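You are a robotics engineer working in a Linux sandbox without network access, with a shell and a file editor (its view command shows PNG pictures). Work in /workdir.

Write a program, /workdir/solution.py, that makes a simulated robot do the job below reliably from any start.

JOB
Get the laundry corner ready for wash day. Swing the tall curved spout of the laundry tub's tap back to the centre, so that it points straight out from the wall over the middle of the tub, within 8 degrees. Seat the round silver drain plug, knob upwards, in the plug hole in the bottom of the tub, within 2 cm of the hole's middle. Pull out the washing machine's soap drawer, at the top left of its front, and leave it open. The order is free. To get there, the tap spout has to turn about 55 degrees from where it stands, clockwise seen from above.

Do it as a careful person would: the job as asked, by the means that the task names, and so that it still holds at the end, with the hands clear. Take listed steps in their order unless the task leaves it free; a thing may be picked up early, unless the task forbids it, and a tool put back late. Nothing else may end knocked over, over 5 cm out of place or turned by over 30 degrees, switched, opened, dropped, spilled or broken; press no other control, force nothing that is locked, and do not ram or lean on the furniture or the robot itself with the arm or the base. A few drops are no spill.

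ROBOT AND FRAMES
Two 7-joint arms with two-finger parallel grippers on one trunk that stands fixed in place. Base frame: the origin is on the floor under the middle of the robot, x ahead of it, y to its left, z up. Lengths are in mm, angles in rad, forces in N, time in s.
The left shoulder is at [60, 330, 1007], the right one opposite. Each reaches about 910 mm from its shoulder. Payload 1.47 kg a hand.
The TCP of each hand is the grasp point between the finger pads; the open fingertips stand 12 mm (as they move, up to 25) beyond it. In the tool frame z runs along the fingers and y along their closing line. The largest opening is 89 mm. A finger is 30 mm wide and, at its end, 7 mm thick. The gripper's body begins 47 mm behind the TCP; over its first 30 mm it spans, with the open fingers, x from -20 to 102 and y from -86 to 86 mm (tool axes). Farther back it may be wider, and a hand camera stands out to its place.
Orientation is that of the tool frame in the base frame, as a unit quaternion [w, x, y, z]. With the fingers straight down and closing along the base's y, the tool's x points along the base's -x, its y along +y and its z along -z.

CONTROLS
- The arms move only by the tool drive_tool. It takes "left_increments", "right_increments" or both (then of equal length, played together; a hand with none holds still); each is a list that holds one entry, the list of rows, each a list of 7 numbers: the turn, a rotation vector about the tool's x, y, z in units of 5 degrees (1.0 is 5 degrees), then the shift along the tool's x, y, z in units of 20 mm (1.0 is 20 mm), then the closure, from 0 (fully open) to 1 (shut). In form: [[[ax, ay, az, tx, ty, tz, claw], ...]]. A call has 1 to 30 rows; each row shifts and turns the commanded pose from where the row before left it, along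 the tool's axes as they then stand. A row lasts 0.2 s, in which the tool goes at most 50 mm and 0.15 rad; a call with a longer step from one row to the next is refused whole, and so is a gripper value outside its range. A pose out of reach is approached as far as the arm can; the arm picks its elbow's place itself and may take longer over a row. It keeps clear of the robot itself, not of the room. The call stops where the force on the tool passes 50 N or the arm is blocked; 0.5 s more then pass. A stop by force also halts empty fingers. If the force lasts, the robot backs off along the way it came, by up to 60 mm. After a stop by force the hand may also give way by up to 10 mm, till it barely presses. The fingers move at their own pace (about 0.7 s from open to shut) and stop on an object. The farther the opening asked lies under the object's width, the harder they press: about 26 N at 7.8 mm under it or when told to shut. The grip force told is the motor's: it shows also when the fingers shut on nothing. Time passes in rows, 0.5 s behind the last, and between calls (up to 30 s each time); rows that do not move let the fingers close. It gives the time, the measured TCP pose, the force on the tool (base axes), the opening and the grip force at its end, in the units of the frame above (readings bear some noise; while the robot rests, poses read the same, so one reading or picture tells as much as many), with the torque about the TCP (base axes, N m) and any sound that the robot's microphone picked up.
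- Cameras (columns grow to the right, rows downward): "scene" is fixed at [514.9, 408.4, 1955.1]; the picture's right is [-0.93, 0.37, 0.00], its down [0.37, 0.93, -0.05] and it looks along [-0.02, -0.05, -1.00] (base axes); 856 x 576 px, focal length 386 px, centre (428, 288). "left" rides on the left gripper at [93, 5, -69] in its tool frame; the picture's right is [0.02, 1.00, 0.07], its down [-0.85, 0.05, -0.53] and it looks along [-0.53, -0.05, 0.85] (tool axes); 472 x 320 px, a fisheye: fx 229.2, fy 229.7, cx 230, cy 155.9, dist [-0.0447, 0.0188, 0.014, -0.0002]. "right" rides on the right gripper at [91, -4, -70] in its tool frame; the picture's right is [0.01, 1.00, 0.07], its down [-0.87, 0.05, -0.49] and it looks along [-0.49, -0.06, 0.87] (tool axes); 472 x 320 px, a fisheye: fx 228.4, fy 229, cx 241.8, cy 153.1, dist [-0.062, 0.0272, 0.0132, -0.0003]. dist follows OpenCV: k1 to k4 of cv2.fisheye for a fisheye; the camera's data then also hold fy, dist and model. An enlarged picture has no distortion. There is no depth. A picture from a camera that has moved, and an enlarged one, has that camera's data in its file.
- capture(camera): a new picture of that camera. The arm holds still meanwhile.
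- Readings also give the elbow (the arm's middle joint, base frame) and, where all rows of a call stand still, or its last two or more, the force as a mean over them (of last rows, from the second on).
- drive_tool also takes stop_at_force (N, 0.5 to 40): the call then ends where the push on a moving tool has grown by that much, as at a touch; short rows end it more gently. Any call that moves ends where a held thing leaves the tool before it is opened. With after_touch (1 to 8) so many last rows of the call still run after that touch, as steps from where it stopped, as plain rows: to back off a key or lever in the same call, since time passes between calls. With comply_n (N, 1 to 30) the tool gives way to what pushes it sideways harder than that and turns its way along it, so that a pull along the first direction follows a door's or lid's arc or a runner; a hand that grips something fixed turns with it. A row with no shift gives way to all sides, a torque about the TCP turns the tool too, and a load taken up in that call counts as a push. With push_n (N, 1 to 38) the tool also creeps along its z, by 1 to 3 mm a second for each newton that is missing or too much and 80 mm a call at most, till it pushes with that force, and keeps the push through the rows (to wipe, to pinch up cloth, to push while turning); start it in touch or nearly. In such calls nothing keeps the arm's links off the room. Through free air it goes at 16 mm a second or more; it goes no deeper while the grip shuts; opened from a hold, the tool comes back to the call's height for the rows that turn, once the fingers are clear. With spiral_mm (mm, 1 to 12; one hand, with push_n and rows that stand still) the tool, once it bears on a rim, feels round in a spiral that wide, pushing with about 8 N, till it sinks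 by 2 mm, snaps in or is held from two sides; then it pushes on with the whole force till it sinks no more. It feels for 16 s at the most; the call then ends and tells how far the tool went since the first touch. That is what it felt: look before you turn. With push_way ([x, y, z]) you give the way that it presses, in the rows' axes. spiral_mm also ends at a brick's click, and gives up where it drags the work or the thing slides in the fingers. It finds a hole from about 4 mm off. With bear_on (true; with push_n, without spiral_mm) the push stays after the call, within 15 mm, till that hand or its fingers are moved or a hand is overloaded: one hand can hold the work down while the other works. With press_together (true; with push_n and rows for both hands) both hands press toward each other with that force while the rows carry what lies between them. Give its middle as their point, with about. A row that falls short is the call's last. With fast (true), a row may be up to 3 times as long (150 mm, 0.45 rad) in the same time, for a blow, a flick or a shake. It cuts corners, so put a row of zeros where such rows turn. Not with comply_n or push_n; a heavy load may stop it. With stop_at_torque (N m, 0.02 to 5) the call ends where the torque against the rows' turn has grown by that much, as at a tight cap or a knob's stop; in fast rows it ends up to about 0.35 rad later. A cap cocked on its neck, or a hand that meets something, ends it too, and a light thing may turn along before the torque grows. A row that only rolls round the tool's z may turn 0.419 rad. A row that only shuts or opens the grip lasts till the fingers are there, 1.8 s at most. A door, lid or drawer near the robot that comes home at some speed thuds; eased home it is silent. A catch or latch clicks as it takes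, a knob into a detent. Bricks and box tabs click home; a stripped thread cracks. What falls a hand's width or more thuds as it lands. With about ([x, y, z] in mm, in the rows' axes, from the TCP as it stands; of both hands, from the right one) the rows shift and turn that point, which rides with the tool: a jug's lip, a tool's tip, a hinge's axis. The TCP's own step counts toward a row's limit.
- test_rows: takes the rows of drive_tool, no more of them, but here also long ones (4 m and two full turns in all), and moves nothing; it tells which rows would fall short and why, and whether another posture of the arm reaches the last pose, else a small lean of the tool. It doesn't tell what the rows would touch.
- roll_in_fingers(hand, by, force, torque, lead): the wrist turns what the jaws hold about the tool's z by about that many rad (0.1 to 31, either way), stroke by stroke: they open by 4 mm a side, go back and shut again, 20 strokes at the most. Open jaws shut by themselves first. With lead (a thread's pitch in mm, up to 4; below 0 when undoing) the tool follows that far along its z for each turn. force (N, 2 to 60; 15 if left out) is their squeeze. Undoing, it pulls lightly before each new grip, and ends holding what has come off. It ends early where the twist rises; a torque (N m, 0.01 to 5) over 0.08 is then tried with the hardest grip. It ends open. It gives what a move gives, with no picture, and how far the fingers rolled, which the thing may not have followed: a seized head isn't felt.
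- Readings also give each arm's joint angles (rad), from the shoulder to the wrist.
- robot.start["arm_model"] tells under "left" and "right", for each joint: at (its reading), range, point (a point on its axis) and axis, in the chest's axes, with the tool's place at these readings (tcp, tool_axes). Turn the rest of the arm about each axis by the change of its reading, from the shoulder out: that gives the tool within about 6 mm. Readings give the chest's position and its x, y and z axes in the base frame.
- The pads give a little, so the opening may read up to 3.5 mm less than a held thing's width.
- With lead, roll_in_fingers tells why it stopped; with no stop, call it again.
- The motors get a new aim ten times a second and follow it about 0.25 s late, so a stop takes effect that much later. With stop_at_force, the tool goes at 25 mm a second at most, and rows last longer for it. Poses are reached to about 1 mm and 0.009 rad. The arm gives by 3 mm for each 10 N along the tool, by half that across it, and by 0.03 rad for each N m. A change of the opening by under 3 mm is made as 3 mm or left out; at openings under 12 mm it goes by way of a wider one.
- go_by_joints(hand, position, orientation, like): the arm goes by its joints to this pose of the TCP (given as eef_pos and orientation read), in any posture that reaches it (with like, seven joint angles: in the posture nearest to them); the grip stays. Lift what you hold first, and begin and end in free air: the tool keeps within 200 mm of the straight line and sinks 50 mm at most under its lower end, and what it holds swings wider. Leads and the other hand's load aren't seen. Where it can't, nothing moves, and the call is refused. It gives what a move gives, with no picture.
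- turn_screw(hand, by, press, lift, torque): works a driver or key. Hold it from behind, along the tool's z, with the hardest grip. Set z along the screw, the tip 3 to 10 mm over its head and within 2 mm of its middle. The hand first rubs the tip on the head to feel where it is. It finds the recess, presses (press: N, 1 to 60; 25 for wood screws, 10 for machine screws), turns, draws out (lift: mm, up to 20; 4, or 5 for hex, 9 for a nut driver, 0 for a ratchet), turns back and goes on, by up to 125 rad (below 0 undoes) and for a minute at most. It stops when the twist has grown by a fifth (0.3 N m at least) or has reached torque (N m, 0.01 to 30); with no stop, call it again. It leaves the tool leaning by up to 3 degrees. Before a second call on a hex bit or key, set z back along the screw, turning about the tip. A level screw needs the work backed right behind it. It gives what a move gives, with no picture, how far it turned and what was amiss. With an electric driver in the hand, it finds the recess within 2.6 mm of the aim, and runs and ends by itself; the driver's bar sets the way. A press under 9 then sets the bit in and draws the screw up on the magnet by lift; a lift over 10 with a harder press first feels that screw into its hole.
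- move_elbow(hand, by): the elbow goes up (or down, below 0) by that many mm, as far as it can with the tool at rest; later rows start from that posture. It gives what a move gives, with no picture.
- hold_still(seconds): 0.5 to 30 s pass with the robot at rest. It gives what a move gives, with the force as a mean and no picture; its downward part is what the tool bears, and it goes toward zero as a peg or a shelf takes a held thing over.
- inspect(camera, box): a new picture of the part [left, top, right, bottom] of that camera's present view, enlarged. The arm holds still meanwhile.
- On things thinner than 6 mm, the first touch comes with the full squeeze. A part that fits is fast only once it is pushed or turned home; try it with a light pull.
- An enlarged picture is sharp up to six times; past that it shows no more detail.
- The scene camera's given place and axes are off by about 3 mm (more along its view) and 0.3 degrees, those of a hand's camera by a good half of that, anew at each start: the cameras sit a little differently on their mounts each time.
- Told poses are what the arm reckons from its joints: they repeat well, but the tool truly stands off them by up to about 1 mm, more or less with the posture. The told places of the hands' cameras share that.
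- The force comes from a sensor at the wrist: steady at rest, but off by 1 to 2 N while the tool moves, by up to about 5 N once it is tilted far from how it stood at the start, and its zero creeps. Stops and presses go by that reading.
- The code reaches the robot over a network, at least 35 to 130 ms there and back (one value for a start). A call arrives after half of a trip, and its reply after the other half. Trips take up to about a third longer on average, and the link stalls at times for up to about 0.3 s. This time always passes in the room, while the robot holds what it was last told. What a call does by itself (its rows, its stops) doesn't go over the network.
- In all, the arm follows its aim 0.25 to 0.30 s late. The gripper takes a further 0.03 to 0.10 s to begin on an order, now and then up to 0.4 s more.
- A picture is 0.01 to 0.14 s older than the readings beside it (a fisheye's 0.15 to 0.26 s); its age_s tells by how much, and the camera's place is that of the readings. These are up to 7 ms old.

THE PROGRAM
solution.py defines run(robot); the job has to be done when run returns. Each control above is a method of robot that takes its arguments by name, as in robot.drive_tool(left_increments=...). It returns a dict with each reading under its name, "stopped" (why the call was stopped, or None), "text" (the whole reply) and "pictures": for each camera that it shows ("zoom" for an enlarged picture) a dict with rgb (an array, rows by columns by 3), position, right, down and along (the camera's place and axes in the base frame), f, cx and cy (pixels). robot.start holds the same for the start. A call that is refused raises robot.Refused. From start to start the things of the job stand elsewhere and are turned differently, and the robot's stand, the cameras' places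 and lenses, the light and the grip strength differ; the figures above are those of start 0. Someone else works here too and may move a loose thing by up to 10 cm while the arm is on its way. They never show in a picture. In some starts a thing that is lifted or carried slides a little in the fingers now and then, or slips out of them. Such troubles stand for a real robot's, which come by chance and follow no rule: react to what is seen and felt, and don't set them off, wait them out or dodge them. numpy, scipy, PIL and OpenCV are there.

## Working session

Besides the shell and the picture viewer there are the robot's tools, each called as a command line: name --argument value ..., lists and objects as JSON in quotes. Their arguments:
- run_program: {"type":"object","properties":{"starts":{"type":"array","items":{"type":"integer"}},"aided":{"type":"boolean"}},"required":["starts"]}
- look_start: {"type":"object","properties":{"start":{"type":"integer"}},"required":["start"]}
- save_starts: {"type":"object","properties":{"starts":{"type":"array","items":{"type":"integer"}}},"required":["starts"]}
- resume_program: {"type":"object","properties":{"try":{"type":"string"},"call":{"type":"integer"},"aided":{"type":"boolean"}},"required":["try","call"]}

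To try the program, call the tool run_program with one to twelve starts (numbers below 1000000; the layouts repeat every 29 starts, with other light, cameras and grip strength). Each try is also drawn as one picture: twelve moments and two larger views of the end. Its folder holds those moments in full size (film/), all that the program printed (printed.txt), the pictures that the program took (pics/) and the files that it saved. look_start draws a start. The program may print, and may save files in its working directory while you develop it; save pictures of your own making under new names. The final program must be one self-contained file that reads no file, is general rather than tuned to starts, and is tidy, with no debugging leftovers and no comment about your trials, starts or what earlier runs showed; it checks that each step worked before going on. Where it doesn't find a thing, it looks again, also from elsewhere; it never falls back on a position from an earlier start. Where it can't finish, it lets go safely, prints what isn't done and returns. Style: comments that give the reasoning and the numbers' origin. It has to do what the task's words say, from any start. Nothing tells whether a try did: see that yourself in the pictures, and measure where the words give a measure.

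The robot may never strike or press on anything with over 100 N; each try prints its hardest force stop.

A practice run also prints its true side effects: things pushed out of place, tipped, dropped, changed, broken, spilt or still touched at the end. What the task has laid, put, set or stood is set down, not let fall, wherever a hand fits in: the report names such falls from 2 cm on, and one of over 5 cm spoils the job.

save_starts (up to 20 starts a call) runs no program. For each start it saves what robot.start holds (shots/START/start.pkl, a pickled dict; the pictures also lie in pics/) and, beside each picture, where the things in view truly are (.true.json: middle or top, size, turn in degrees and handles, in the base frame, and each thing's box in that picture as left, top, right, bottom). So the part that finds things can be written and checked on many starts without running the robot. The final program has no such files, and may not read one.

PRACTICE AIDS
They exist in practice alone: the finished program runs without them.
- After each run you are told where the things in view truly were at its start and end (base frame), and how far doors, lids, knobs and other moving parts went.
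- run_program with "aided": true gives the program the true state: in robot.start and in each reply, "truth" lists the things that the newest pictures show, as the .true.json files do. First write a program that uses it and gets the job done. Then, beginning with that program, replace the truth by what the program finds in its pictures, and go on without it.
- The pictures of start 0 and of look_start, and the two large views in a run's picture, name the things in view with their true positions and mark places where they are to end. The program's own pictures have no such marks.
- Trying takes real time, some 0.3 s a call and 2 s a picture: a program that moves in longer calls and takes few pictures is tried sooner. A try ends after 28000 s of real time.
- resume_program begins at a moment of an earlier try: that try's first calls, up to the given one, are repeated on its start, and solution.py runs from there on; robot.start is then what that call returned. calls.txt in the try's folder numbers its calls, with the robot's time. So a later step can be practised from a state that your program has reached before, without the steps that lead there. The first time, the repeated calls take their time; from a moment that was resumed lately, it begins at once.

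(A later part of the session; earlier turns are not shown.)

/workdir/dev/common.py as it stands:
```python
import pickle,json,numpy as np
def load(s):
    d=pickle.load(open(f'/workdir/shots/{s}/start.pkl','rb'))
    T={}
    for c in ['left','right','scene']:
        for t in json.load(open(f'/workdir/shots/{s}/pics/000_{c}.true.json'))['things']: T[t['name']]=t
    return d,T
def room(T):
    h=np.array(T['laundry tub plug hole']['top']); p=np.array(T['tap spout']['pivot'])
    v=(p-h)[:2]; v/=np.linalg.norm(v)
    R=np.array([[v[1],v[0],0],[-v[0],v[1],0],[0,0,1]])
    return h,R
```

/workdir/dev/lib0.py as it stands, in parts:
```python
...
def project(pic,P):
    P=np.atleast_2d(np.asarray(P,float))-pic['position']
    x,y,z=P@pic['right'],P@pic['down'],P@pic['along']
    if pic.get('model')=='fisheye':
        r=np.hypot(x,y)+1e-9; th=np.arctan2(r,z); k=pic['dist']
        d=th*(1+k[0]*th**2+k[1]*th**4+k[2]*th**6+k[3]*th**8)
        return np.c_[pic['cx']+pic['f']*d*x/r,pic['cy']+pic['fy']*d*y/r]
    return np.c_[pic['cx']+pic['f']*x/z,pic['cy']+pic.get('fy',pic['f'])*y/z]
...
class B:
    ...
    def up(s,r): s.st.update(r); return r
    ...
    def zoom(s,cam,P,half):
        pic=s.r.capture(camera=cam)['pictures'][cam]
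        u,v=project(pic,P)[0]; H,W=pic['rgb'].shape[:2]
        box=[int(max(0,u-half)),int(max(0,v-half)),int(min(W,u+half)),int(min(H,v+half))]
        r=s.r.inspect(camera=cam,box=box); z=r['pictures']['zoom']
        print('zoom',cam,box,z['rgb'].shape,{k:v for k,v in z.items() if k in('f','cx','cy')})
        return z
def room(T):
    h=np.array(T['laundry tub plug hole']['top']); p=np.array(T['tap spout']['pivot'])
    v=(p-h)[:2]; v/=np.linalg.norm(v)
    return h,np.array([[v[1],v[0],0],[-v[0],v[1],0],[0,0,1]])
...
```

View /workdir/runs/007_start0/film.png

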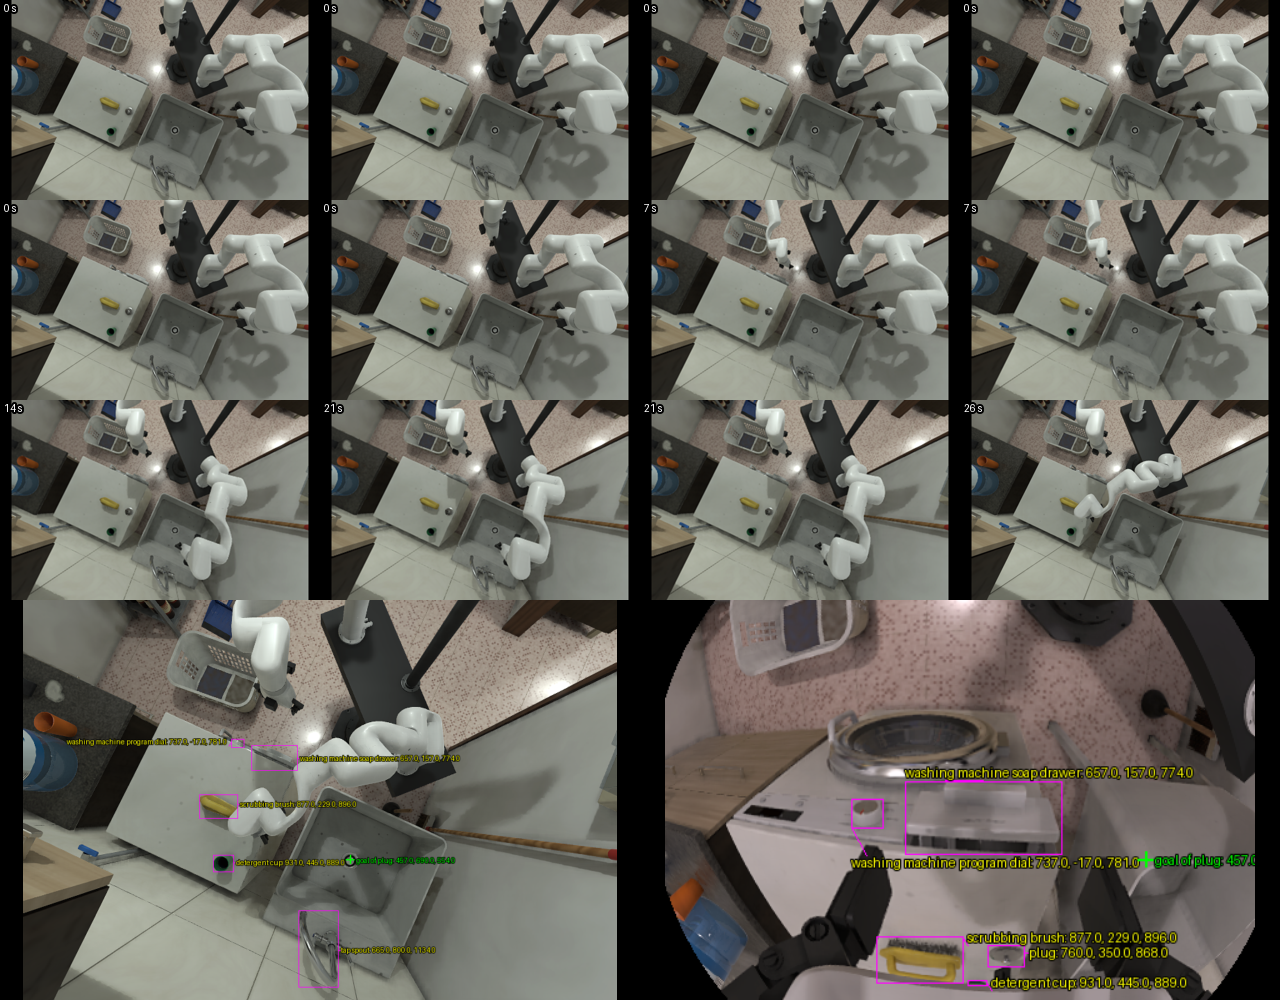

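```bash
cd /workdir && cat > dev/mont.py <<'E'
import sys,cv2,numpy as np
# usage: mont.py out cols cellw files...
out,cols,w=sys.argv[1],int(sys.argv[2]),int(sys.argv[3]); fs=sys.argv[4:]
ims=[]
for f in fs:
    im=cv2.imread(f); im=cv2.resize(im,(w,int(im.shape[0]*w/im.shape[1])),interpolation=cv2.INTER_AREA if w<im.shape[1] else cv2.INTER_CUBIC)
    cv2.putText(im,'/'.join(f.split('/')[-3::2])[:-4],(3,14),0,0.45,(0,255,255),1); ims.append(im)
rows=[]
for i in range(0,len(ims),cols):
    r=ims[i:i+cols]; h=max(x.shape[0] for x in r)
    c=np.zeros((h,w*cols,3),np.uint8)
    for j,x in enumerate(r): c[:x.shape[0],j*w:(j+1)*w]=x
    rows.append(c)
cv2.imwrite(out,np.vstack(rows))
E
P=runs/007_start0/pics; python3 dev/mont.py dev/m.png 3 472 $P/002_zoom.png $P/004_zoom.png $P/006_zoom.png $P/008_zoom.png $P/011_zoom.png $P/015_zoom.png $P/026_zoom.png $P/033_zoom.png $P/032_left.png; cat $P/033_zoom.json $P/032_left.json
```

```text
{"position": [636.4, 354.3, 997.9], "right": [-0.0268, 0.9974, -0.0662], "down": [0.852, 0.0574, 0.5205], "along": [0.523, -0.0425, -0.8514], "f": 801.9, "cx": 231.7, "cy": 44.6, "age_s": 0.167}{"position": [636.4, 354.3, 997.9], "right": [-0.0268, 0.9974, -0.0661], "down": [0.852, 0.0574, 0.5203], "along": [0.5228, -0.0424, -0.8514], "f": 229.2, "cx": 230.0, "cy": 155.9, "fy": 229.7, "dist": [-0.0447, 0.0188, 0.014, -0.0002], "model": "fisheye", "age_s": 0.174}
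```

View /workdir/dev/m.png

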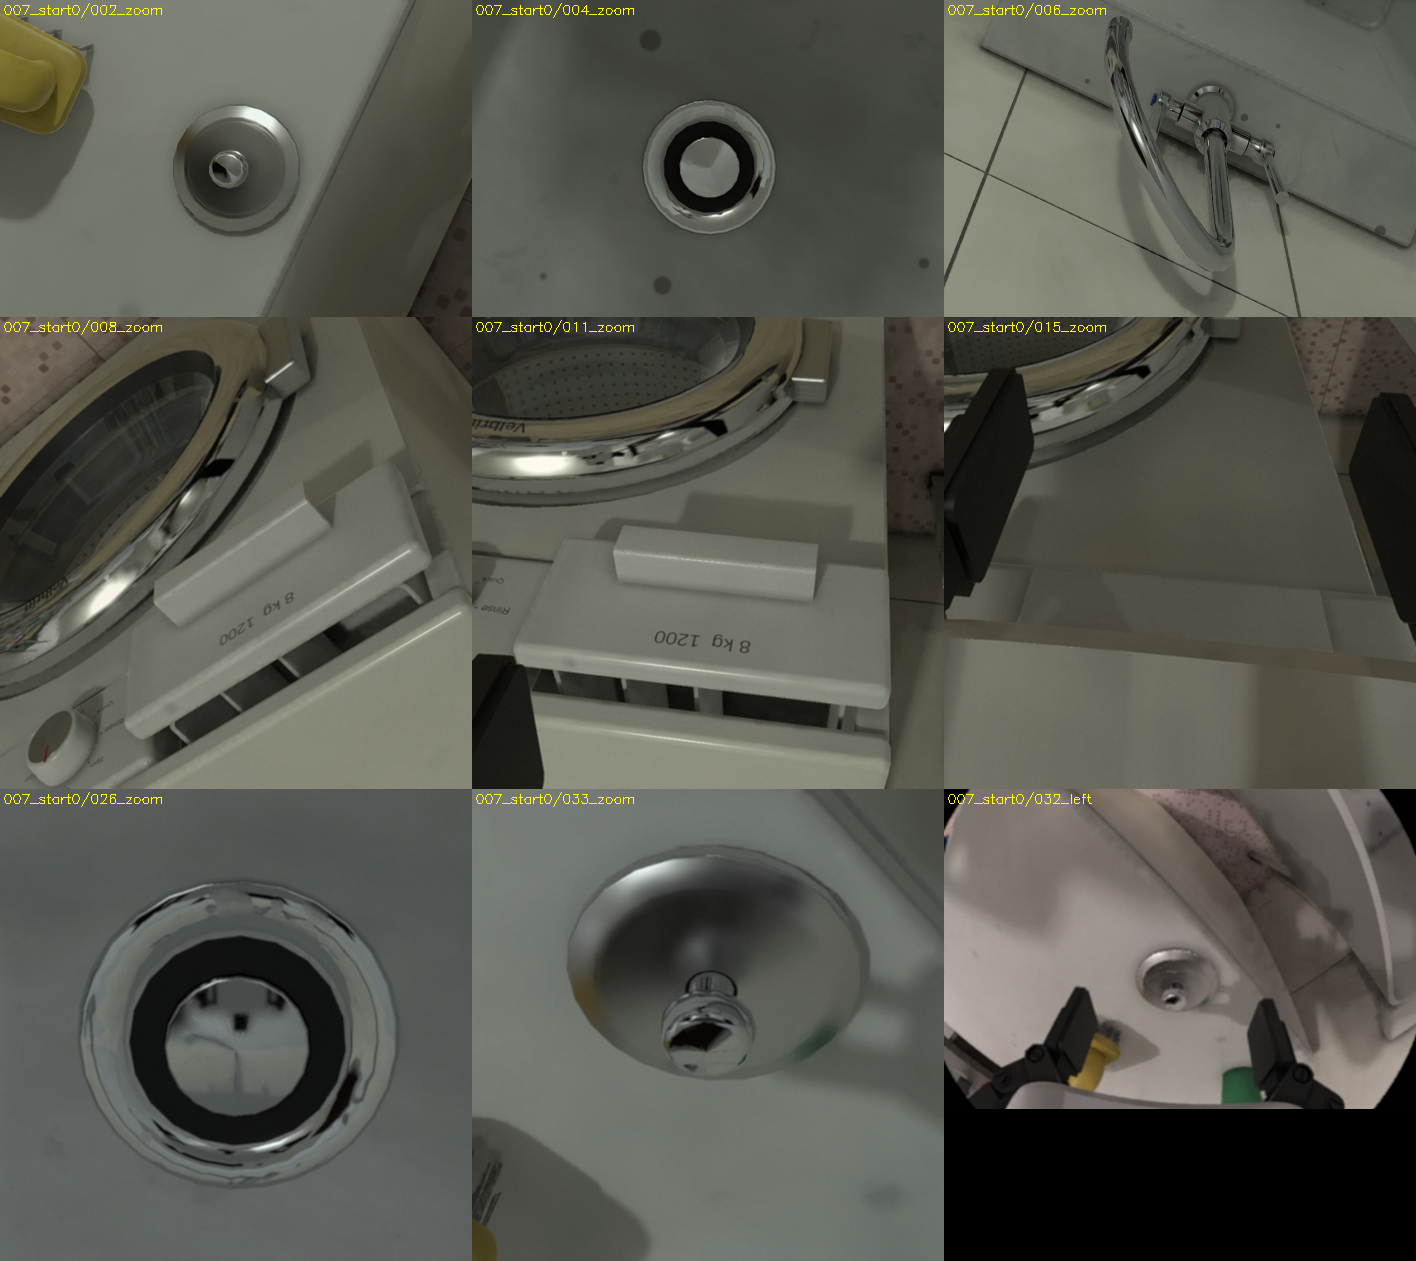

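```bash
cd /workdir && cat > dev/ortho.py <<'E'
import sys; sys.path.insert(0,'/workdir/dev')
from common import *
from lib0 import project
import cv2
DATA=[load(s) for s in range(120)]
def ortho(o,eu,ev,nu,nv,res,stat='median',S=range(120)):
    U,V=np.meshgrid(np.arange(nu)*res,np.arange(nv)*res)
    P=np.array(o)+U[...,None]*np.array(eu)+V[...,None]*np.array(ev)
    st=[]
    for s in S:
        d,T=DATA[s]; h,R=room(T); pic=d['pictures']['scene']
        uv=project(pic,P.reshape(-1,3)@R.T+h).reshape(nv,nu,2).astype(np.float32)
        im=pic['rgb'].astype(np.float32); im*=180/np.percentile(im,90,axis=(0,1))
        st.append(cv2.remap(im,uv[...,0],uv[...,1],cv2.INTER_LINEAR,borderValue=(np.nan,)*3))
    st=np.array(st)
    return np.nan_to_num(np.nanmean(st,0)) if stat!='raw' else st
def grid(im,u0,v0,su,sv,res,step=100):
    im=np.ascontiguousarray(np.clip(im,0,255).astype(np.uint8)[...,::-1])
    H,W=im.shape[:2]
    for u in range(-2000,3000,step):
        x=int(round((u-u0)*su/res))
        if 0<=x<W: cv2.line(im,(x,0),(x,8),(0,0,255)); cv2.putText(im,str(u),(x-10,20),0,0.35,(0,0,255))
        y=int(round((u-v0)*sv/res))
        if 0<=y<H: cv2.line(im,(0,y),(8,y),(0,0,255)); cv2.putText(im,str(u),(10,y+4),0,0.35,(0,0,255))
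        for v in range(-2000,3000,step):
            y=int(round((v-v0)*sv/res))
            if 0<=x<W and 0<=y<H: cv2.circle(im,(x,y),1,(0,0,255),-1)
    return im
if __name__=='__main__':
    import warnings; warnings.simplefilter('ignore')
    # sharpness by height for several regions
    for name,(x0,x1,y0,y1),zs in [('tub front rim',(-200,200,-260,-170),range(260,380,6)),('tub left rim',(-300,-230,-150,150),range(260,380,6)),('ledge',(-290,-100,230,340),range(260,400,6)),('washer front',(700,950,-290,-220),range(280,350,6)),('cabinet',(600,1200,-150,200),range(800,1300,20)),('counter',(1020,1400,-300,300),range(250,450,10))]:
        out=[]
        for z in zs:
            im=ortho([x0,y1,z],[1,0,0],[0,-1,0],(x1-x0)//2,(y1-y0)//2,2,S=range(0,120,3)).mean(2)
            gy,gx=np.gradient(im); out.append((z,round(float((gx**2+gy**2).mean()),1)))
        print(name,sorted(out,key=lambda t:-t[1])[:4])
    im=ortho([-500,450,313],[1,0,0],[0,-1,0],1200,600,1.5,S=range(0,120,2))
    cv2.imwrite('/workdir/dev/m.png',grid(im,-500,450,1,-1,1.5))
E
python3 dev/ortho.py
```

```text
tub front rim [(260, 1.3), (266, 1.2), (374, 1.2), (272, 1.1)]
tub left rim [(314, 8.0), (320, 8.0), (326, 7.6), (308, 7.5)]
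ledge [(326, 5.8), (332, 5.8), (320, 5.7), (338, 5.7)]
washer front [(280, 12.4), (286, 11.9), (292, 11.6), (298, 11.4)]
cabinet [(1000, 71.4), (1020, 69.0), (1060, 69.0), (980, 68.8)]
counter [(440, 13.0), (430, 12.1), (420, 11.3), (410, 10.4)]
```

View /workdir/dev/m.png

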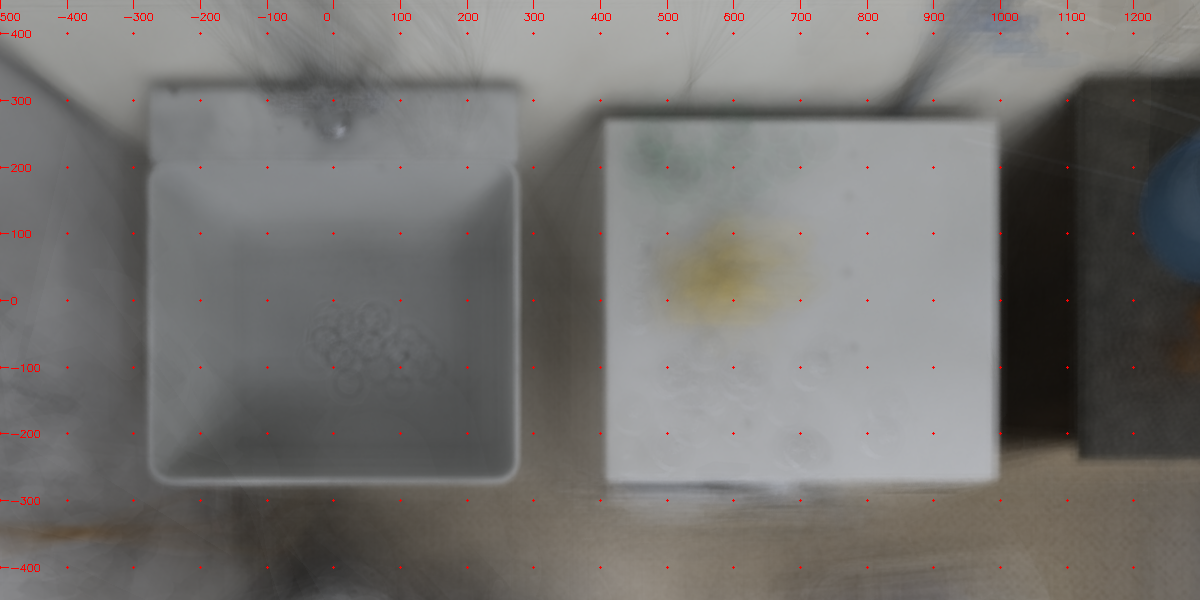

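```bash
cd /workdir && cat > dev/meas.py <<'E'
import sys; sys.path.insert(0,'/workdir/dev')
from common import *
from lib0 import project
import cv2
from scipy.ndimage import map_coordinates
from scipy.optimize import least_squares
from scipy.spatial.transform import Rotation as Rot
DATA=[load(s) for s in range(120)]
# name, axis of normal, value, z, range along, sign of gradient along +axis
L=[('w_left',0,406,300,(-240,240),+1),('w_right',0,1002,300,(-240,240),-1),('w_front',1,-272,300,(430,980),+1),('w_back',1,275,300,(430,980),-1),
('t_left',0,-280,320,(-240,180),+1),('t_left_in',0,-268,320,(-240,180),-1),('t_right',0,280,320,(-240,180),-1),('t_right_in',0,268,320,(-240,180),+1),('t_front',1,-277,320,(-240,240),+1),('t_front_in',1,-265,320,(-240,240),-1),('t_back',1,322,320,(-270,270),-1),
('c_left',0,1115,350,(-200,300),+1)]
obs=[]
for s,(d,T) in enumerate(DATA):
    h,R=room(T); pic=d['pictures']['scene']; g=cv2.GaussianBlur(pic['rgb'].astype(np.float32).mean(2),(0,0),0.6)
    for i,(n,ax,val,z,(a,b),sg) in enumerate(L[:-1]):
        t=np.linspace(a,b,60); o=np.arange(-20,20.1,0.5)
        P=np.zeros((60,len(o),3)); P[...,ax]=val+o; P[...,1-ax]=t[:,None]; P[...,2]=z
        uv=project(pic,P.reshape(-1,3)@R.T+h)
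        pr=map_coordinates(g,[uv[:,1],uv[:,0]],order=3,cval=np.nan).reshape(6,10,-1).mean(1)
        gr=np.gradient(pr,axis=1)*sg
        for k in range(6):
            if np.isnan(gr[k]).any(): continue
            j=gr[k].argmax()
            if gr[k,j]<0.8: continue
            p=P[k*10:k*10+10,j].mean(0); c=R.T@(pic['position']-h)
            obs.append((s,i,*c,*(p-c)))
obs=np.array(obs); S=obs[:,0].astype(int); I=obs[:,1].astype(int); AX=np.array([l[1] for l in L])[I]
nl=len(L)-1
def res(x):
    m=x[:2*nl].reshape(nl,2); c=x[2*nl:].reshape(-1,6)
    C=obs[:,2:5]+c[S,:3]; D=obs[:,5:8]+np.cross(np.radians(c[S,3:]),obs[:,5:8])
    P=C+D*((m[I,1]-C[:,2])/D[:,2])[:,None]
    return np.r_[P[np.arange(len(P)),AX]-m[I,0],(c/[3,3,5,.3,.3,.3]).ravel()*0.5]
x0=np.r_[np.array([[l[2],l[3]] for l in L[:-1]],float).ravel(),np.zeros(720)]
r=least_squares(res,x0,loss='soft_l1',max_nfev=25)
m=r.x[:2*nl].reshape(nl,2); c=r.x[2*nl:].reshape(-1,6)
for i in range(nl): print(L[i][0],m[i].round(1),(I==i).sum(),np.median(abs(r.fun[:len(I)][I==i])).round(2))
print(c.mean(0).round(2),c.std(0).round(2))
np.save('/workdir/dev/camfix.npy',c)
E
time python3 dev/meas.py
cat > dev/ortho2.py <<'E'
import sys; sys.path.insert(0,'/workdir/dev')
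from ortho import *
from scipy.spatial.transform import Rotation as Rot
import warnings; warnings.simplefilter('ignore')
c=np.load('/workdir/dev/camfix.npy')
for s,(d,T) in enumerate(DATA):
    h,R=room(T); pic=d['pictures']['scene']; pic['position']=pic['position']+R@c[s,:3]
    M=Rot.from_rotvec(R@np.radians(c[s,3:])).as_matrix()
    for k in('right','down','along'): pic[k]=M@pic[k]
if __name__=='__main__':
    S=range(0,120,2)
    a=grid(ortho([-450,450,0],[1,0,0],[0,-1,0],450,450,2,S=S),-450,450,1,-1,2)
    b=grid(ortho([300,450,1000],[1,0,0],[0,-1,0],450,450,2,S=S),300,450,1,-1,2)
    e=grid(ortho([-450,325,1000],[1,0,0],[0,0,-1],450,450,2,S=S),-450,1000,1,-1,2)
    f=grid(ortho([-330,-1300,1200],[0,1,0],[0,0,-1],450,450,4,S=S),-1300,1200,1,-1,4,200)
    g=grid(ortho([-450,272,1000],[1,0,0],[0,0,-1],450,450,2,S=S),-450,1000,1,-1,2)
    u=np.array([np.sin(np.radians(55)),-np.cos(np.radians(55)),0])
    k=grid(ortho(np.array([0,272,750])-100*u,u,[0,0,-1],450,450,1,S=S),-100,750,1,-1,1,50)
    cv2.imwrite('/workdir/dev/m.png',np.vstack([np.hstack([a,b,e]),np.hstack([f,g,k])]))
E
python3 dev/ortho2.py
```

```text
w_left [407.2 301.1] 720 0.87
w_right [1003.2  300.7] 461 1.15
w_front [-272.5  299.8] 643 2.01
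w_back [277.9 301.8] 614 0.58
t_left [-278.7  319.5] 539 0.72
t_left_in [-269.9  321.3] 520 0.9
t_right [277.2 319.2] 718 0.57
t_right_in [268.9 319.2] 719 0.58
t_front [-274.7  319.8] 630 0.72
t_front_in [-265.9  319.9] 646 0.62
t_back [317.4 317.5] 672 1.54
[ 0.    0.01  0.    0.08  0.1  -0.07] [0.03 0.03 0.08 0.21 0.19 0.2 ]
real	0m33.116s
user	0m46.367s
sys	0m1.698s
```

View /workdir/dev/m.png

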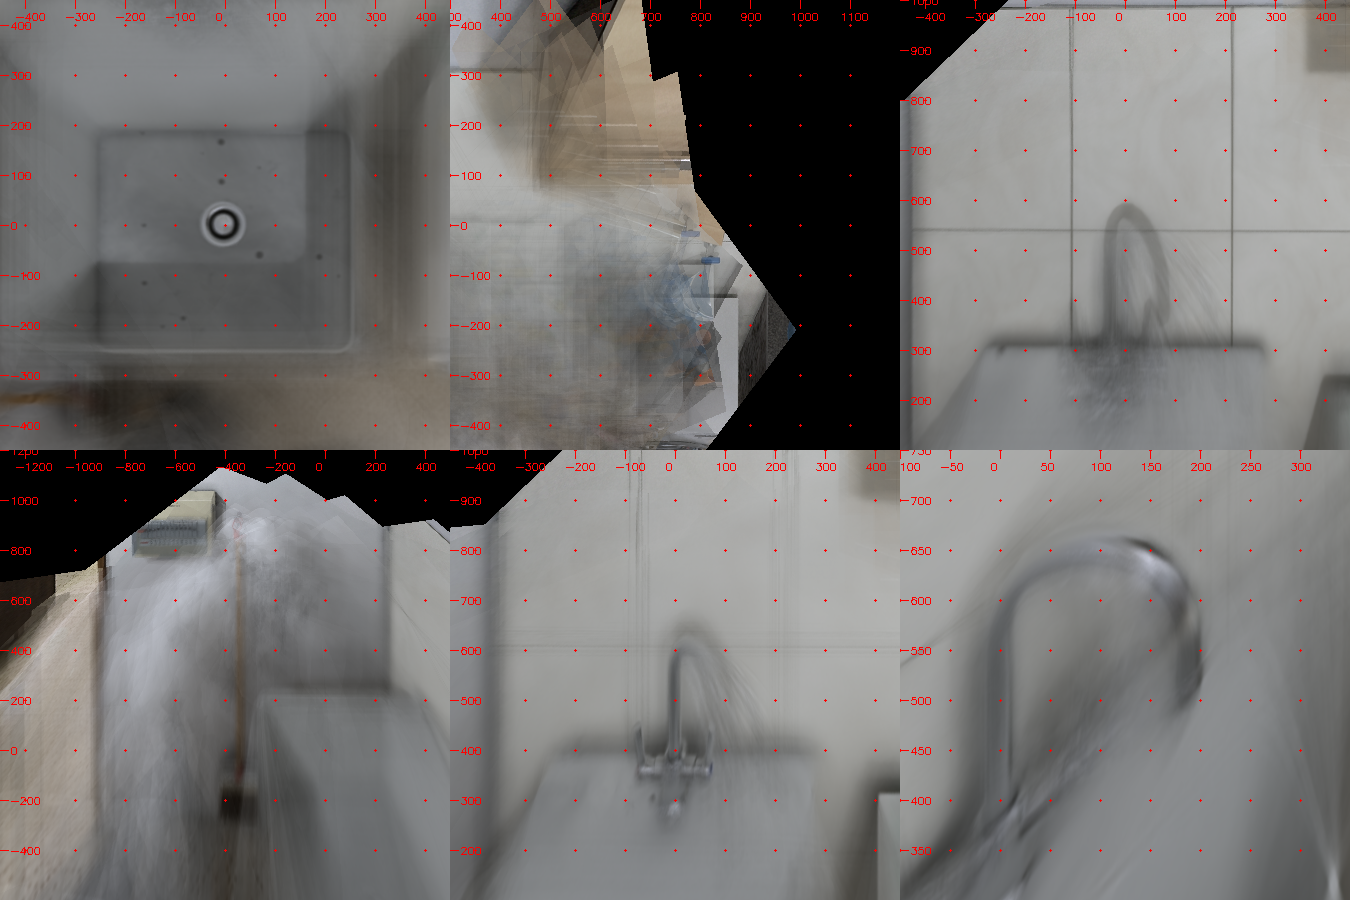

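```bash
cd /workdir && cat > dev/kin0.py <<'E'
def rotm(a,t):
    K=np.array([[0,-a[2],a[1]],[a[2],0,-a[0]],[-a[1],a[0],0]]); return np.eye(3)+np.sin(t)*K+(1-np.cos(t))*K@K
class Arm0:
    def __init__(s,st,h):
        m=st['arm_model'][h]; s.at=np.array(m['at']); s.lim=np.array(m['range']); c=np.array(st['chest position'])
        s.P=np.array(m['point'])+c; s.A=np.array(m['axis']); s.A/=np.linalg.norm(s.A,axis=1)[:,None]; s.t=np.array(m['tcp'])+c; s.R=np.array(m['tool_axes']).T
    def fk(s,q):
        R=np.eye(3); t=np.zeros(3); P=[];A=[]
        for i in range(7):
            P.append(R@s.P[i]+t); A.append(R@s.A[i])
            R=R@rotm(s.A[i],q[i]-s.at[i]); t=P[-1]-R@s.P[i]
        return R@s.t+t,R@s.R,np.array(P),np.array(A)
E
python3 -c "
import sys; sys.path.insert(0,'dev')
from common import *
exec(open('dev/kin0.py').read())
np.set_printoptions(precision=3,suppress=True,linewidth=200)
for s in (0,2):
  d,T=load(s)
  for h in('left','right'):
    a=Arm0(d,h); p,R,P,A=a.fk(np.zeros(7)); print(h,p,R.ravel(),'\n',(P-P[0]).round(1).tolist(),'\n',A.round(3).tolist())
print(a.fk([2.841, -1.401, -1.895, 1.745, -1.449, 1.223, -2.505])[0],[498.5,13.5,685.9])
a=Arm0(d,'left'); print(a.fk([0.314, 0.876, -0.672, 0.998, 0.504, 1.415, 2.902])[0],[729.4,349.6,928.1])
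seen=set()
for s in range(120):
  d,T=load(s); k=tuple(np.round(np.r_[d['left_eef_pos'][:2],d['right_eef_pos'][:2]]/100))
  if k not in seen: seen.add(k); print(s,d['left_eef_pos'],d['left_joint angles'],d['right_eef_pos'],d['right_joint angles'])
"
cat dev/lib0.py dev/kin0.py > solution.py; cat >> solution.py <<'E'
def run(robot):
    b=B(robot); A={h:Arm0(robot.start,h) for h in('left','right')}
    log=[]
    def go(h,q):
        p,R,_,_=A[h].fk(q); x,y,z,w=Rot.from_matrix(R).as_quat(); t=b.st['time']
        try:
            r=b.up(robot.go_by_joints(hand=h,position=p.tolist(),orientation=[w,x,y,z],like=list(map(float,q))))
            print(h,q,'->',r[h+'_joint angles'],(r[h+'_eef_pos']-p).round(1),'dt %.1f'%(r['time']-t),r['stopped'],[l for l in r['text'].split('\n') if not l.startswith(('left_','right_','chest','time'))])
        except robot.Refused as e: print('refused',h,q,e)
    def shot(cam='scene',box=None):
        r=b.up(robot.capture(camera=cam) if box is None else robot.inspect(camera=cam,box=box)); log.append(r)
    go('left',[-0.3,0.0,0,1.5,0,1.5,1.0])
    go('left',[0.0,0.6,0,0.6,0,1.0,0.0])
    shot()
    go('right',[0.0,0.0,0,1.5,0,1.5,-1.0])
    go('right',[0.0,0.0,0,1.5,-1.57,1.2,-1.57])
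    shot('right'); shot('right',[60,30,410,290]); shot()
    go('left',[0.3,0.9,-1.0,0.6,-0.6,0.6,0.0])
    shot(); shot('right',[60,30,410,290])
    go('left',[0.3,0.9,-1.0,0.6,-0.6,0.6,1.57])
    shot(); shot('right',[60,30,410,290])
    go('left',[0.3,0.85,-1.0,0.6,-0.6,0.6,1.57])
    pickle.dump(log,open('log.pkl','wb'))
E
```

```text
left [ -41.099  330.12  1889.307] [-1. -0.  0.  0. -1.  0.  0.  0.  1.] 
 [[0.0, 0.0, 0.0], [0.0, 0.0, 0.0], [0.0, 0.0, 293.0], [52.5, 0.0, 293.0], [-25.0, -0.0, 635.5], [-25.0, -0.0, 635.5], [-101.1, 0.0, 732.5]] 
 [[0.0, 0.0, -1.0], [0.0, 1.0, 0.0], [-0.0, 0.0, -1.0], [0.0, 1.0, -0.0], [-0.0, -0.0, -1.0], [0.0, 1.0, 0.0], [-0.0, -0.0, -1.0]]
right [ -40.823 -329.899 1889.28 ] [-1. -0.  0.  0. -1. -0.  0. -0.  1.] 
 [[0.0, 0.0, 0.0], [-0.0, 0.0, 0.0], [0.0, 0.0, 293.0], [52.5, 0.1, 293.0], [-24.9, -0.0, 635.5], [-24.9, -0.0, 635.5], [-100.8, 0.0, 732.5]] 
 [[0.0, 0.0, 1.0], [0.0, 1.0, 0.0], [0.0, -0.0, 1.0], [-0.0, 1.0, -0.0], [0.0, 0.0, 1.0], [-0.0, 1.0, 0.0], [0.0, -0.0, 1.0]]
left [ -41.135  330.042 1889.27 ] [-1.  0.  0. -0. -1. -0.  0. -0.  1.] 
 [[0.0, 0.0, 0.0], [0.0, 0.0, 0.0], [0.1, 0.0, 293.0], [52.5, -0.0, 293.0], [-25.0, -0.0, 635.4], [-25.0, -0.0, 635.4], [-101.1, -0.0, 732.5]] 
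 [[0.0, 0.0, -1.0], [0.0, 1.0, 0.0], [-0.0, 0.0, -1.0], [-0.0, 1.0, 0.0], [-0.0, 0.0, -1.0], [-0.0, 1.0, 0.0], [-0.0, 0.0, -1.0]]
right [ -40.938 -329.868 1889.383] [-1.  0.  0. -0. -1.  0.  0.  0.  1.] 
 [[0.0, 0.0, 0.0], [0.0, 0.0, 0.0], [-0.0, 0.0, 293.0], [52.5, 0.0, 293.0], [-25.1, 0.1, 635.5], [-25.1, 0.1, 635.5], [-101.0, 0.0, 732.6]] 
 [[0.0, 0.0, 1.0], [0.0, 1.0, 0.0], [-0.0, -0.0, 1.0], [0.0, 1.0, 0.0], [-0.0, -0.0, 1.0], [0.0, 1.0, -0.0], [0.0, 0.0, 1.0]]
[498.643  13.745 686.117] [498.5, 13.5, 685.9]
[729.778 350.117 928.74 ] [729.4, 349.6, 928.1]
0 [153.5, 608.7, 1242.2] [-1.126, -0.433, -0.075, 1.639, -0.033, 1.934, 1.936] [316.0, 52.6, 1207.4] [0.913, 0.065, 0.073, 1.262, -0.005, 1.815, -2.157]
1 [164.2, 605.2, 1259.0] [-0.848, -0.41, -0.22, 1.552, -0.096, 1.99, 2.053] [317.0, 42.1, 1210.9] [0.777, 0.038, 0.197, 1.285, -0.007, 1.819, -2.169]
2 [285.4, 145.1, 1280.9] [0.866, -0.354, -0.113, 1.438, -0.04, 2.058, -2.4] [297.2, -118.1, 1261.5] [0.771, -0.318, -0.03, 1.482, -0.009, 1.977, -2.403]
3 [67.3, 623.6, 1240.7] [-0.899, -0.492, -0.377, 1.641, -0.188, 1.955, 1.833] [315.6, 54.3, 1200.8] [0.874, 0.052, 0.115, 1.299, -0.005, 1.789, -2.152]
6 [351.0, 475.6, 1237.9] [-1.332, -0.443, 0.548, 1.576, 0.241, 1.941, 2.402] [318.0, 40.3, 1202.8] [0.848, 0.021, 0.117, 1.328, -0.002, 1.792, -2.176]
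11 [186.5, 710.0, 1221.7] [-0.881, -0.138, -0.321, 1.436, -0.045, 1.836, 1.932] [320.7, 5.6, 1235.1] [0.866, -0.014, 0.045, 1.265, 0.0, 1.892, -2.231]
12 [196.5, 253.2, 1323.0] [1.025, -0.607, -0.161, 1.403, -0.126, 2.335, -2.337] [314.8, 59.6, 1211.7] [0.927, 0.093, 0.072, 1.215, -0.007, 1.836, -2.143]
15 [213.0, 328.5, 1288.0] [1.326, -0.853, -0.298, 1.573, -0.325, 2.374, -2.251] [319.9, 27.4, 1193.5] [0.86, -0.031, 0.079, 1.417, 0.002, 1.756, -2.201]
16 [360.3, 153.0, 1242.8] [1.492, -0.368, -0.654, 1.487, -0.237, 1.943, -2.36] [293.4, -128.3, 1276.5] [0.787, -0.312, -0.049, 1.422, -0.019, 2.032, -2.409]
19 [343.1, 463.3, 1262.8] [-0.726, -0.339, 0.188, 1.487, 0.07, 1.988, 2.621] [317.6, 42.6, 1212.5] [0.901, 0.044, 0.068, 1.271, -0.003, 1.826, -2.173]
27 [255.5, 385.8, 1254.4] [-0.915, -0.709, 0.25, 1.726, 0.187, 2.1, 2.515] [317.1, 43.4, 1199.5] [0.717, 0.021, 0.257, 1.339, -0.007, 1.782, -2.169]
37 [352.6, 169.7, 1206.3] [0.787, -0.384, -0.197, 1.71, -0.075, 1.806, -2.557] [370.2, -126.5, 1249.0] [0.983, -0.187, -0.325, 1.393, -0.065, 1.925, -2.501]
41 [329.9, 210.6, 1259.3] [0.894, -0.419, -0.286, 1.548, -0.131, 1.995, -2.566] [309.6, -82.7, 1262.3] [0.689, -0.213, 0.072, 1.384, 0.016, 1.97, -2.377]
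45 [297.8, 116.9, 1298.3] [0.67, -0.22, 0.044, 1.258, 0.01, 2.103, -2.423] [270.3, -172.0, 1308.2] [0.88, -0.365, -0.134, 1.339, -0.058, 2.164, -2.421]
56 [254.3, 386.2, 1238.9] [-1.045, -0.773, 0.291, 1.798, 0.227, 2.08, 2.419] [314.6, 58.8, 1226.0] [1.035, 0.124, -0.051, 1.126, 0.007, 1.892, -2.155]
66 [304.7, 98.4, 1289.5] [0.639, -0.187, 0.091, 1.258, 0.021, 2.07, -2.403] [364.9, -141.9, 1206.1] [1.105, -0.332, -0.405, 1.644, -0.131, 1.801, -2.45]
70 [253.8, 551.3, 1275.5] [-0.857, -0.358, 0.003, 1.464, 0.002, 2.037, 2.288] [381.3, -90.0, 1205.8] [0.599, -0.155, 0.037, 1.515, 0.005, 1.784, -2.505]
93 [254.6, 386.6, 1235.4] [-0.691, -0.724, 0.168, 1.822, 0.12, 2.032, 2.632] [386.9, 56.8, 1198.3] [0.695, 0.25, 0.234, 1.054, -0.061, 1.845, -2.236]
97 [307.8, 345.3, 1232.8] [1.438, -0.913, -0.524, 1.71, -0.515, 2.208, -2.367] [320.7, 4.6, 1204.7] [0.827, -0.08, 0.075, 1.436, 0.005, 1.782, -2.238]
99 [254.0, 551.1, 1253.5] [-0.492, -0.424, -0.216, 1.583, -0.096, 1.972, 2.412] [313.9, -64.6, 1233.5] [0.654, -0.222, 0.12, 1.487, 0.028, 1.873, -2.361]
103 [375.4, 112.5, 1205.8] [0.848, -0.222, -0.197, 1.574, -0.044, 1.784, -2.494] [360.6, -152.4, 1205.5] [1.164, -0.375, -0.445, 1.67, -0.162, 1.81, -2.435]
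114 [185.9, 710.2, 1222.6] [-0.857, -0.136, -0.342, 1.431, -0.049, 1.84, 1.936] [315.1, 55.5, 1196.5] [0.915, 0.051, 0.075, 1.312, -0.003, 1.778, -2.154]
118 [358.3, 158.2, 1219.8] [1.021, -0.351, -0.354, 1.623, -0.119, 1.843, -2.487] [357.4, -160.1, 1236.6] [1.18, -0.344, -0.461, 1.543, -0.159, 1.904, -2.45]
```

```bash
cd /workdir && sed -i 's/\[0.0,0.6,0,0.6,0,1.0,0.0\]/[0.0,0.9,0,0.6,0,1.0,0.0]/; s/\[0.3,0.9,-1.0/[0.0,1.05,-1.0/; s/\[0.3,0.85,-1.0/[0.0,1.0,-1.0/; s/1.5,-1.57,1.2,-1.57/1.5,1.57,1.2,1.57/' solution.py && python3 -c "
import sys; sys.path.insert(0,'dev')
from common import *
exec(open('dev/kin0.py').read())
np.set_printoptions(precision=2,suppress=True,linewidth=200)
d,T=load(0); h,R=room(T)
for hd,q in [('left',[0,.9,0,.6,0,1,0]),('left',[0,1.05,-1,.6,-.6,.6,0]),('right',[0,0,0,1.5,1.57,1.2,1.57]),('right',[0,0,0,1.5,1.57,1.2,-1.57])]:
    p,M,P,A=Arm0(d,hd).fk(q); print(p,R.T@(p-h),M[:,2],M[:,0],P[4])
"
```

```text
[ 866.94  330.08 1097.34] [543.27  49.53 543.34] [ 0.6 -0.  -0.8] [0.8 0.  0.6] [ 658.29  330.06 1249.56]
[ 825.22  667.58 1255.34] [269.77 251.63 701.34] [0.46 0.89 0.04] [ 0.87 -0.46  0.2 ] [ 646.23  483.13 1229.95]
[ 608.5  -127.41 1412.63] [ 697.15 -452.88  858.63] [0.36 0.93 0.02] [ 0.07 -0.   -1.  ] [ 448.66 -329.89 1401.45]
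[ 608.55 -127.43 1412.61] [ 697.2  -452.85  858.61] [0.36 0.93 0.02] [-0.07  0.    1.  ] [ 448.66 -329.89 1401.45]
```

```bash
cd /workdir && sed -i 's/\[0.0,1.05,-1.0/[0.4,1.05,-1.0/; s/\[0.0,1.0,-1.0/[0.4,1.0,-1.0/; s/\[0.0,0.0,0,1.5,1.57,1.2,1.57\]/[0.0,0.1,0,1.5,1.57,1.2,-1.57]/' solution.py && grep "go('" solution.py
```

```text
    go('left',[-0.3,0.0,0,1.5,0,1.5,1.0])
    go('left',[0.0,0.9,0,0.6,0,1.0,0.0])
    go('right',[0.0,0.0,0,1.5,0,1.5,-1.0])
    go('right',[0.0,0.1,0,1.5,1.57,1.2,-1.57])
    go('left',[0.4,1.05,-1.0,0.6,-0.6,0.6,0.0])
    go('left',[0.4,1.05,-1.0,0.6,-0.6,0.6,1.57])
    go('left',[0.4,1.0,-1.0,0.6,-0.6,0.6,1.57])
```

run_program --starts '[0]' --aided true

```text
start 0: the program ran to its end; ended at 16 s after 15 calls; force stops 0; side effects: none; picture: runs/008_start0/film.png
truly, at the start (base frame, mm): tap spout middle [665.0, 800.0, 1134.0], turned to 55.0 degrees (shut 0.0, open 60.0); plug middle [760.0, 350.0, 868.0], turned -149.0 degrees; laundry tub plug hole top [457.0, 690.0, 554.0], turned -46.0 degrees; washing machine soap drawer middle [657.0, 157.0, 774.0], slid to 29.9 (shut 0.0, open 200.0); fuse box cover middle [-209.0, 491.0, 1411.0], turned to -0.0 degrees (shut 0.0, open 100.0)
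truly, at the end (base frame, mm): tap spout middle [665.0, 800.0, 1134.0], turned to 55.0 degrees (shut 0.0, open 60.0); plug middle [760.0, 350.0, 868.0], turned -149.0 degrees; laundry tub plug hole top [457.0, 690.0, 554.0], turned -46.0 degrees; washing machine soap drawer middle [657.0, 157.0, 774.0], slid to 29.9 (shut 0.0, open 200.0); scrubbing brush middle [877.0, 229.0, 896.0], turned -45.0 degrees; detergent cup middle [931.0, 445.0, 889.0], turned -7.0 degrees; washer water valve middle [1248.0, 242.0, 1084.0], turned to 0.0 degrees (shut 0.0, open 90.0)
truly, parts that move: tap spout turns from 0 (shut) to 60 (open) degrees: 55 at the start, 55 to 55 on the way, 55 at the end; washing machine soap drawer slides from 0 (shut) to 200 (open) mm: 29.9 at the start, 29.9 to 29.9 on the way, 29.9 at the end; fuse box cover turns from 0 (shut) to 100 (open) degrees: -0 at the start, -0 to -0 on the way, -0 at the end; washer water valve turns from 0 (shut) to 90 (open) degrees: 0 at the start, 0 to 0 on the way, 0 at the end
left [-0.3, 0.0, 0, 1.5, 0, 1.5, 1.0] -> [-0.347, 0.002, 0.045, 1.496, -0.002, 1.504, 1.0] [-0.8  0.8  0.9] dt 2.6 None []
left [0.0, 0.9, 0, 0.6, 0, 1.0, 0.0] -> [-0.005, 0.894, 0.009, 0.611, -0.003, 0.998, -0.005] [-0.8  0.8 -0.5] dt 1.9 None []
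right [0.0, 0.0, 0, 1.5, 0, 1.5, -1.0] -> [0.375, 0.002, -0.377, 1.497, 0.0, 1.503, -0.998] [-0.1 -0.9  0.3] dt 2.3 None []
right [0.0, 0.1, 0, 1.5, 1.57, 1.2, -1.57] -> [0.065, 0.103, -0.072, 1.494, 1.573, 1.208, -1.564] [-0.1  0.   0.9] dt 2.5 None []
left [0.4, 1.05, -1.0, 0.6, -0.6, 0.6, 0.0] -> [0.377, 1.037, -0.922, 0.585, -0.677, 0.616, 0.016] [ 0.3  1.  -0.3] dt 2.9 None []
left [0.4, 1.05, -1.0, 0.6, -0.6, 0.6, 1.57] -> [0.408, 1.047, -1.019, 0.618, -0.579, 0.585, 1.564] [-0.3  0.9 -0. ] dt 2.7 None []
left [0.4, 1.0, -1.0, 0.6, -0.6, 0.6, 1.57] -> [0.408, 1.002, -1.021, 0.616, -0.572, 0.586, 1.56] [ 0.7  0.6 -2.3] dt 1.0 None []
```

```bash
cd /workdir && P=runs/008_start0/pics; ls $P | grep png | tr '\n' ' '; python3 - <<'E'
import pickle,cv2,numpy as np
log=pickle.load(open('/workdir/runs/008_start0/log.pkl','rb'))
ims=[]
for r in log:
    k,p=list(r['pictures'].items())[0]
    if k=='scene': ims.append(cv2.resize(p['rgb'][76:576,130:630],(472,472)))
    elif k=='zoom': ims.append(cv2.resize(p['rgb'],(472,472)))
cv2.imwrite('/workdir/dev/m.png',np.vstack([np.hstack(ims[:3]),np.hstack(ims[3:6])])[...,::-1])
E
```

```text
000_left.png 000_right.png 000_scene.png 003_scene.png 006_right.png 007_zoom.png 008_scene.png 010_scene.png 011_zoom.png 013_scene.png 014_zoom.png 
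```

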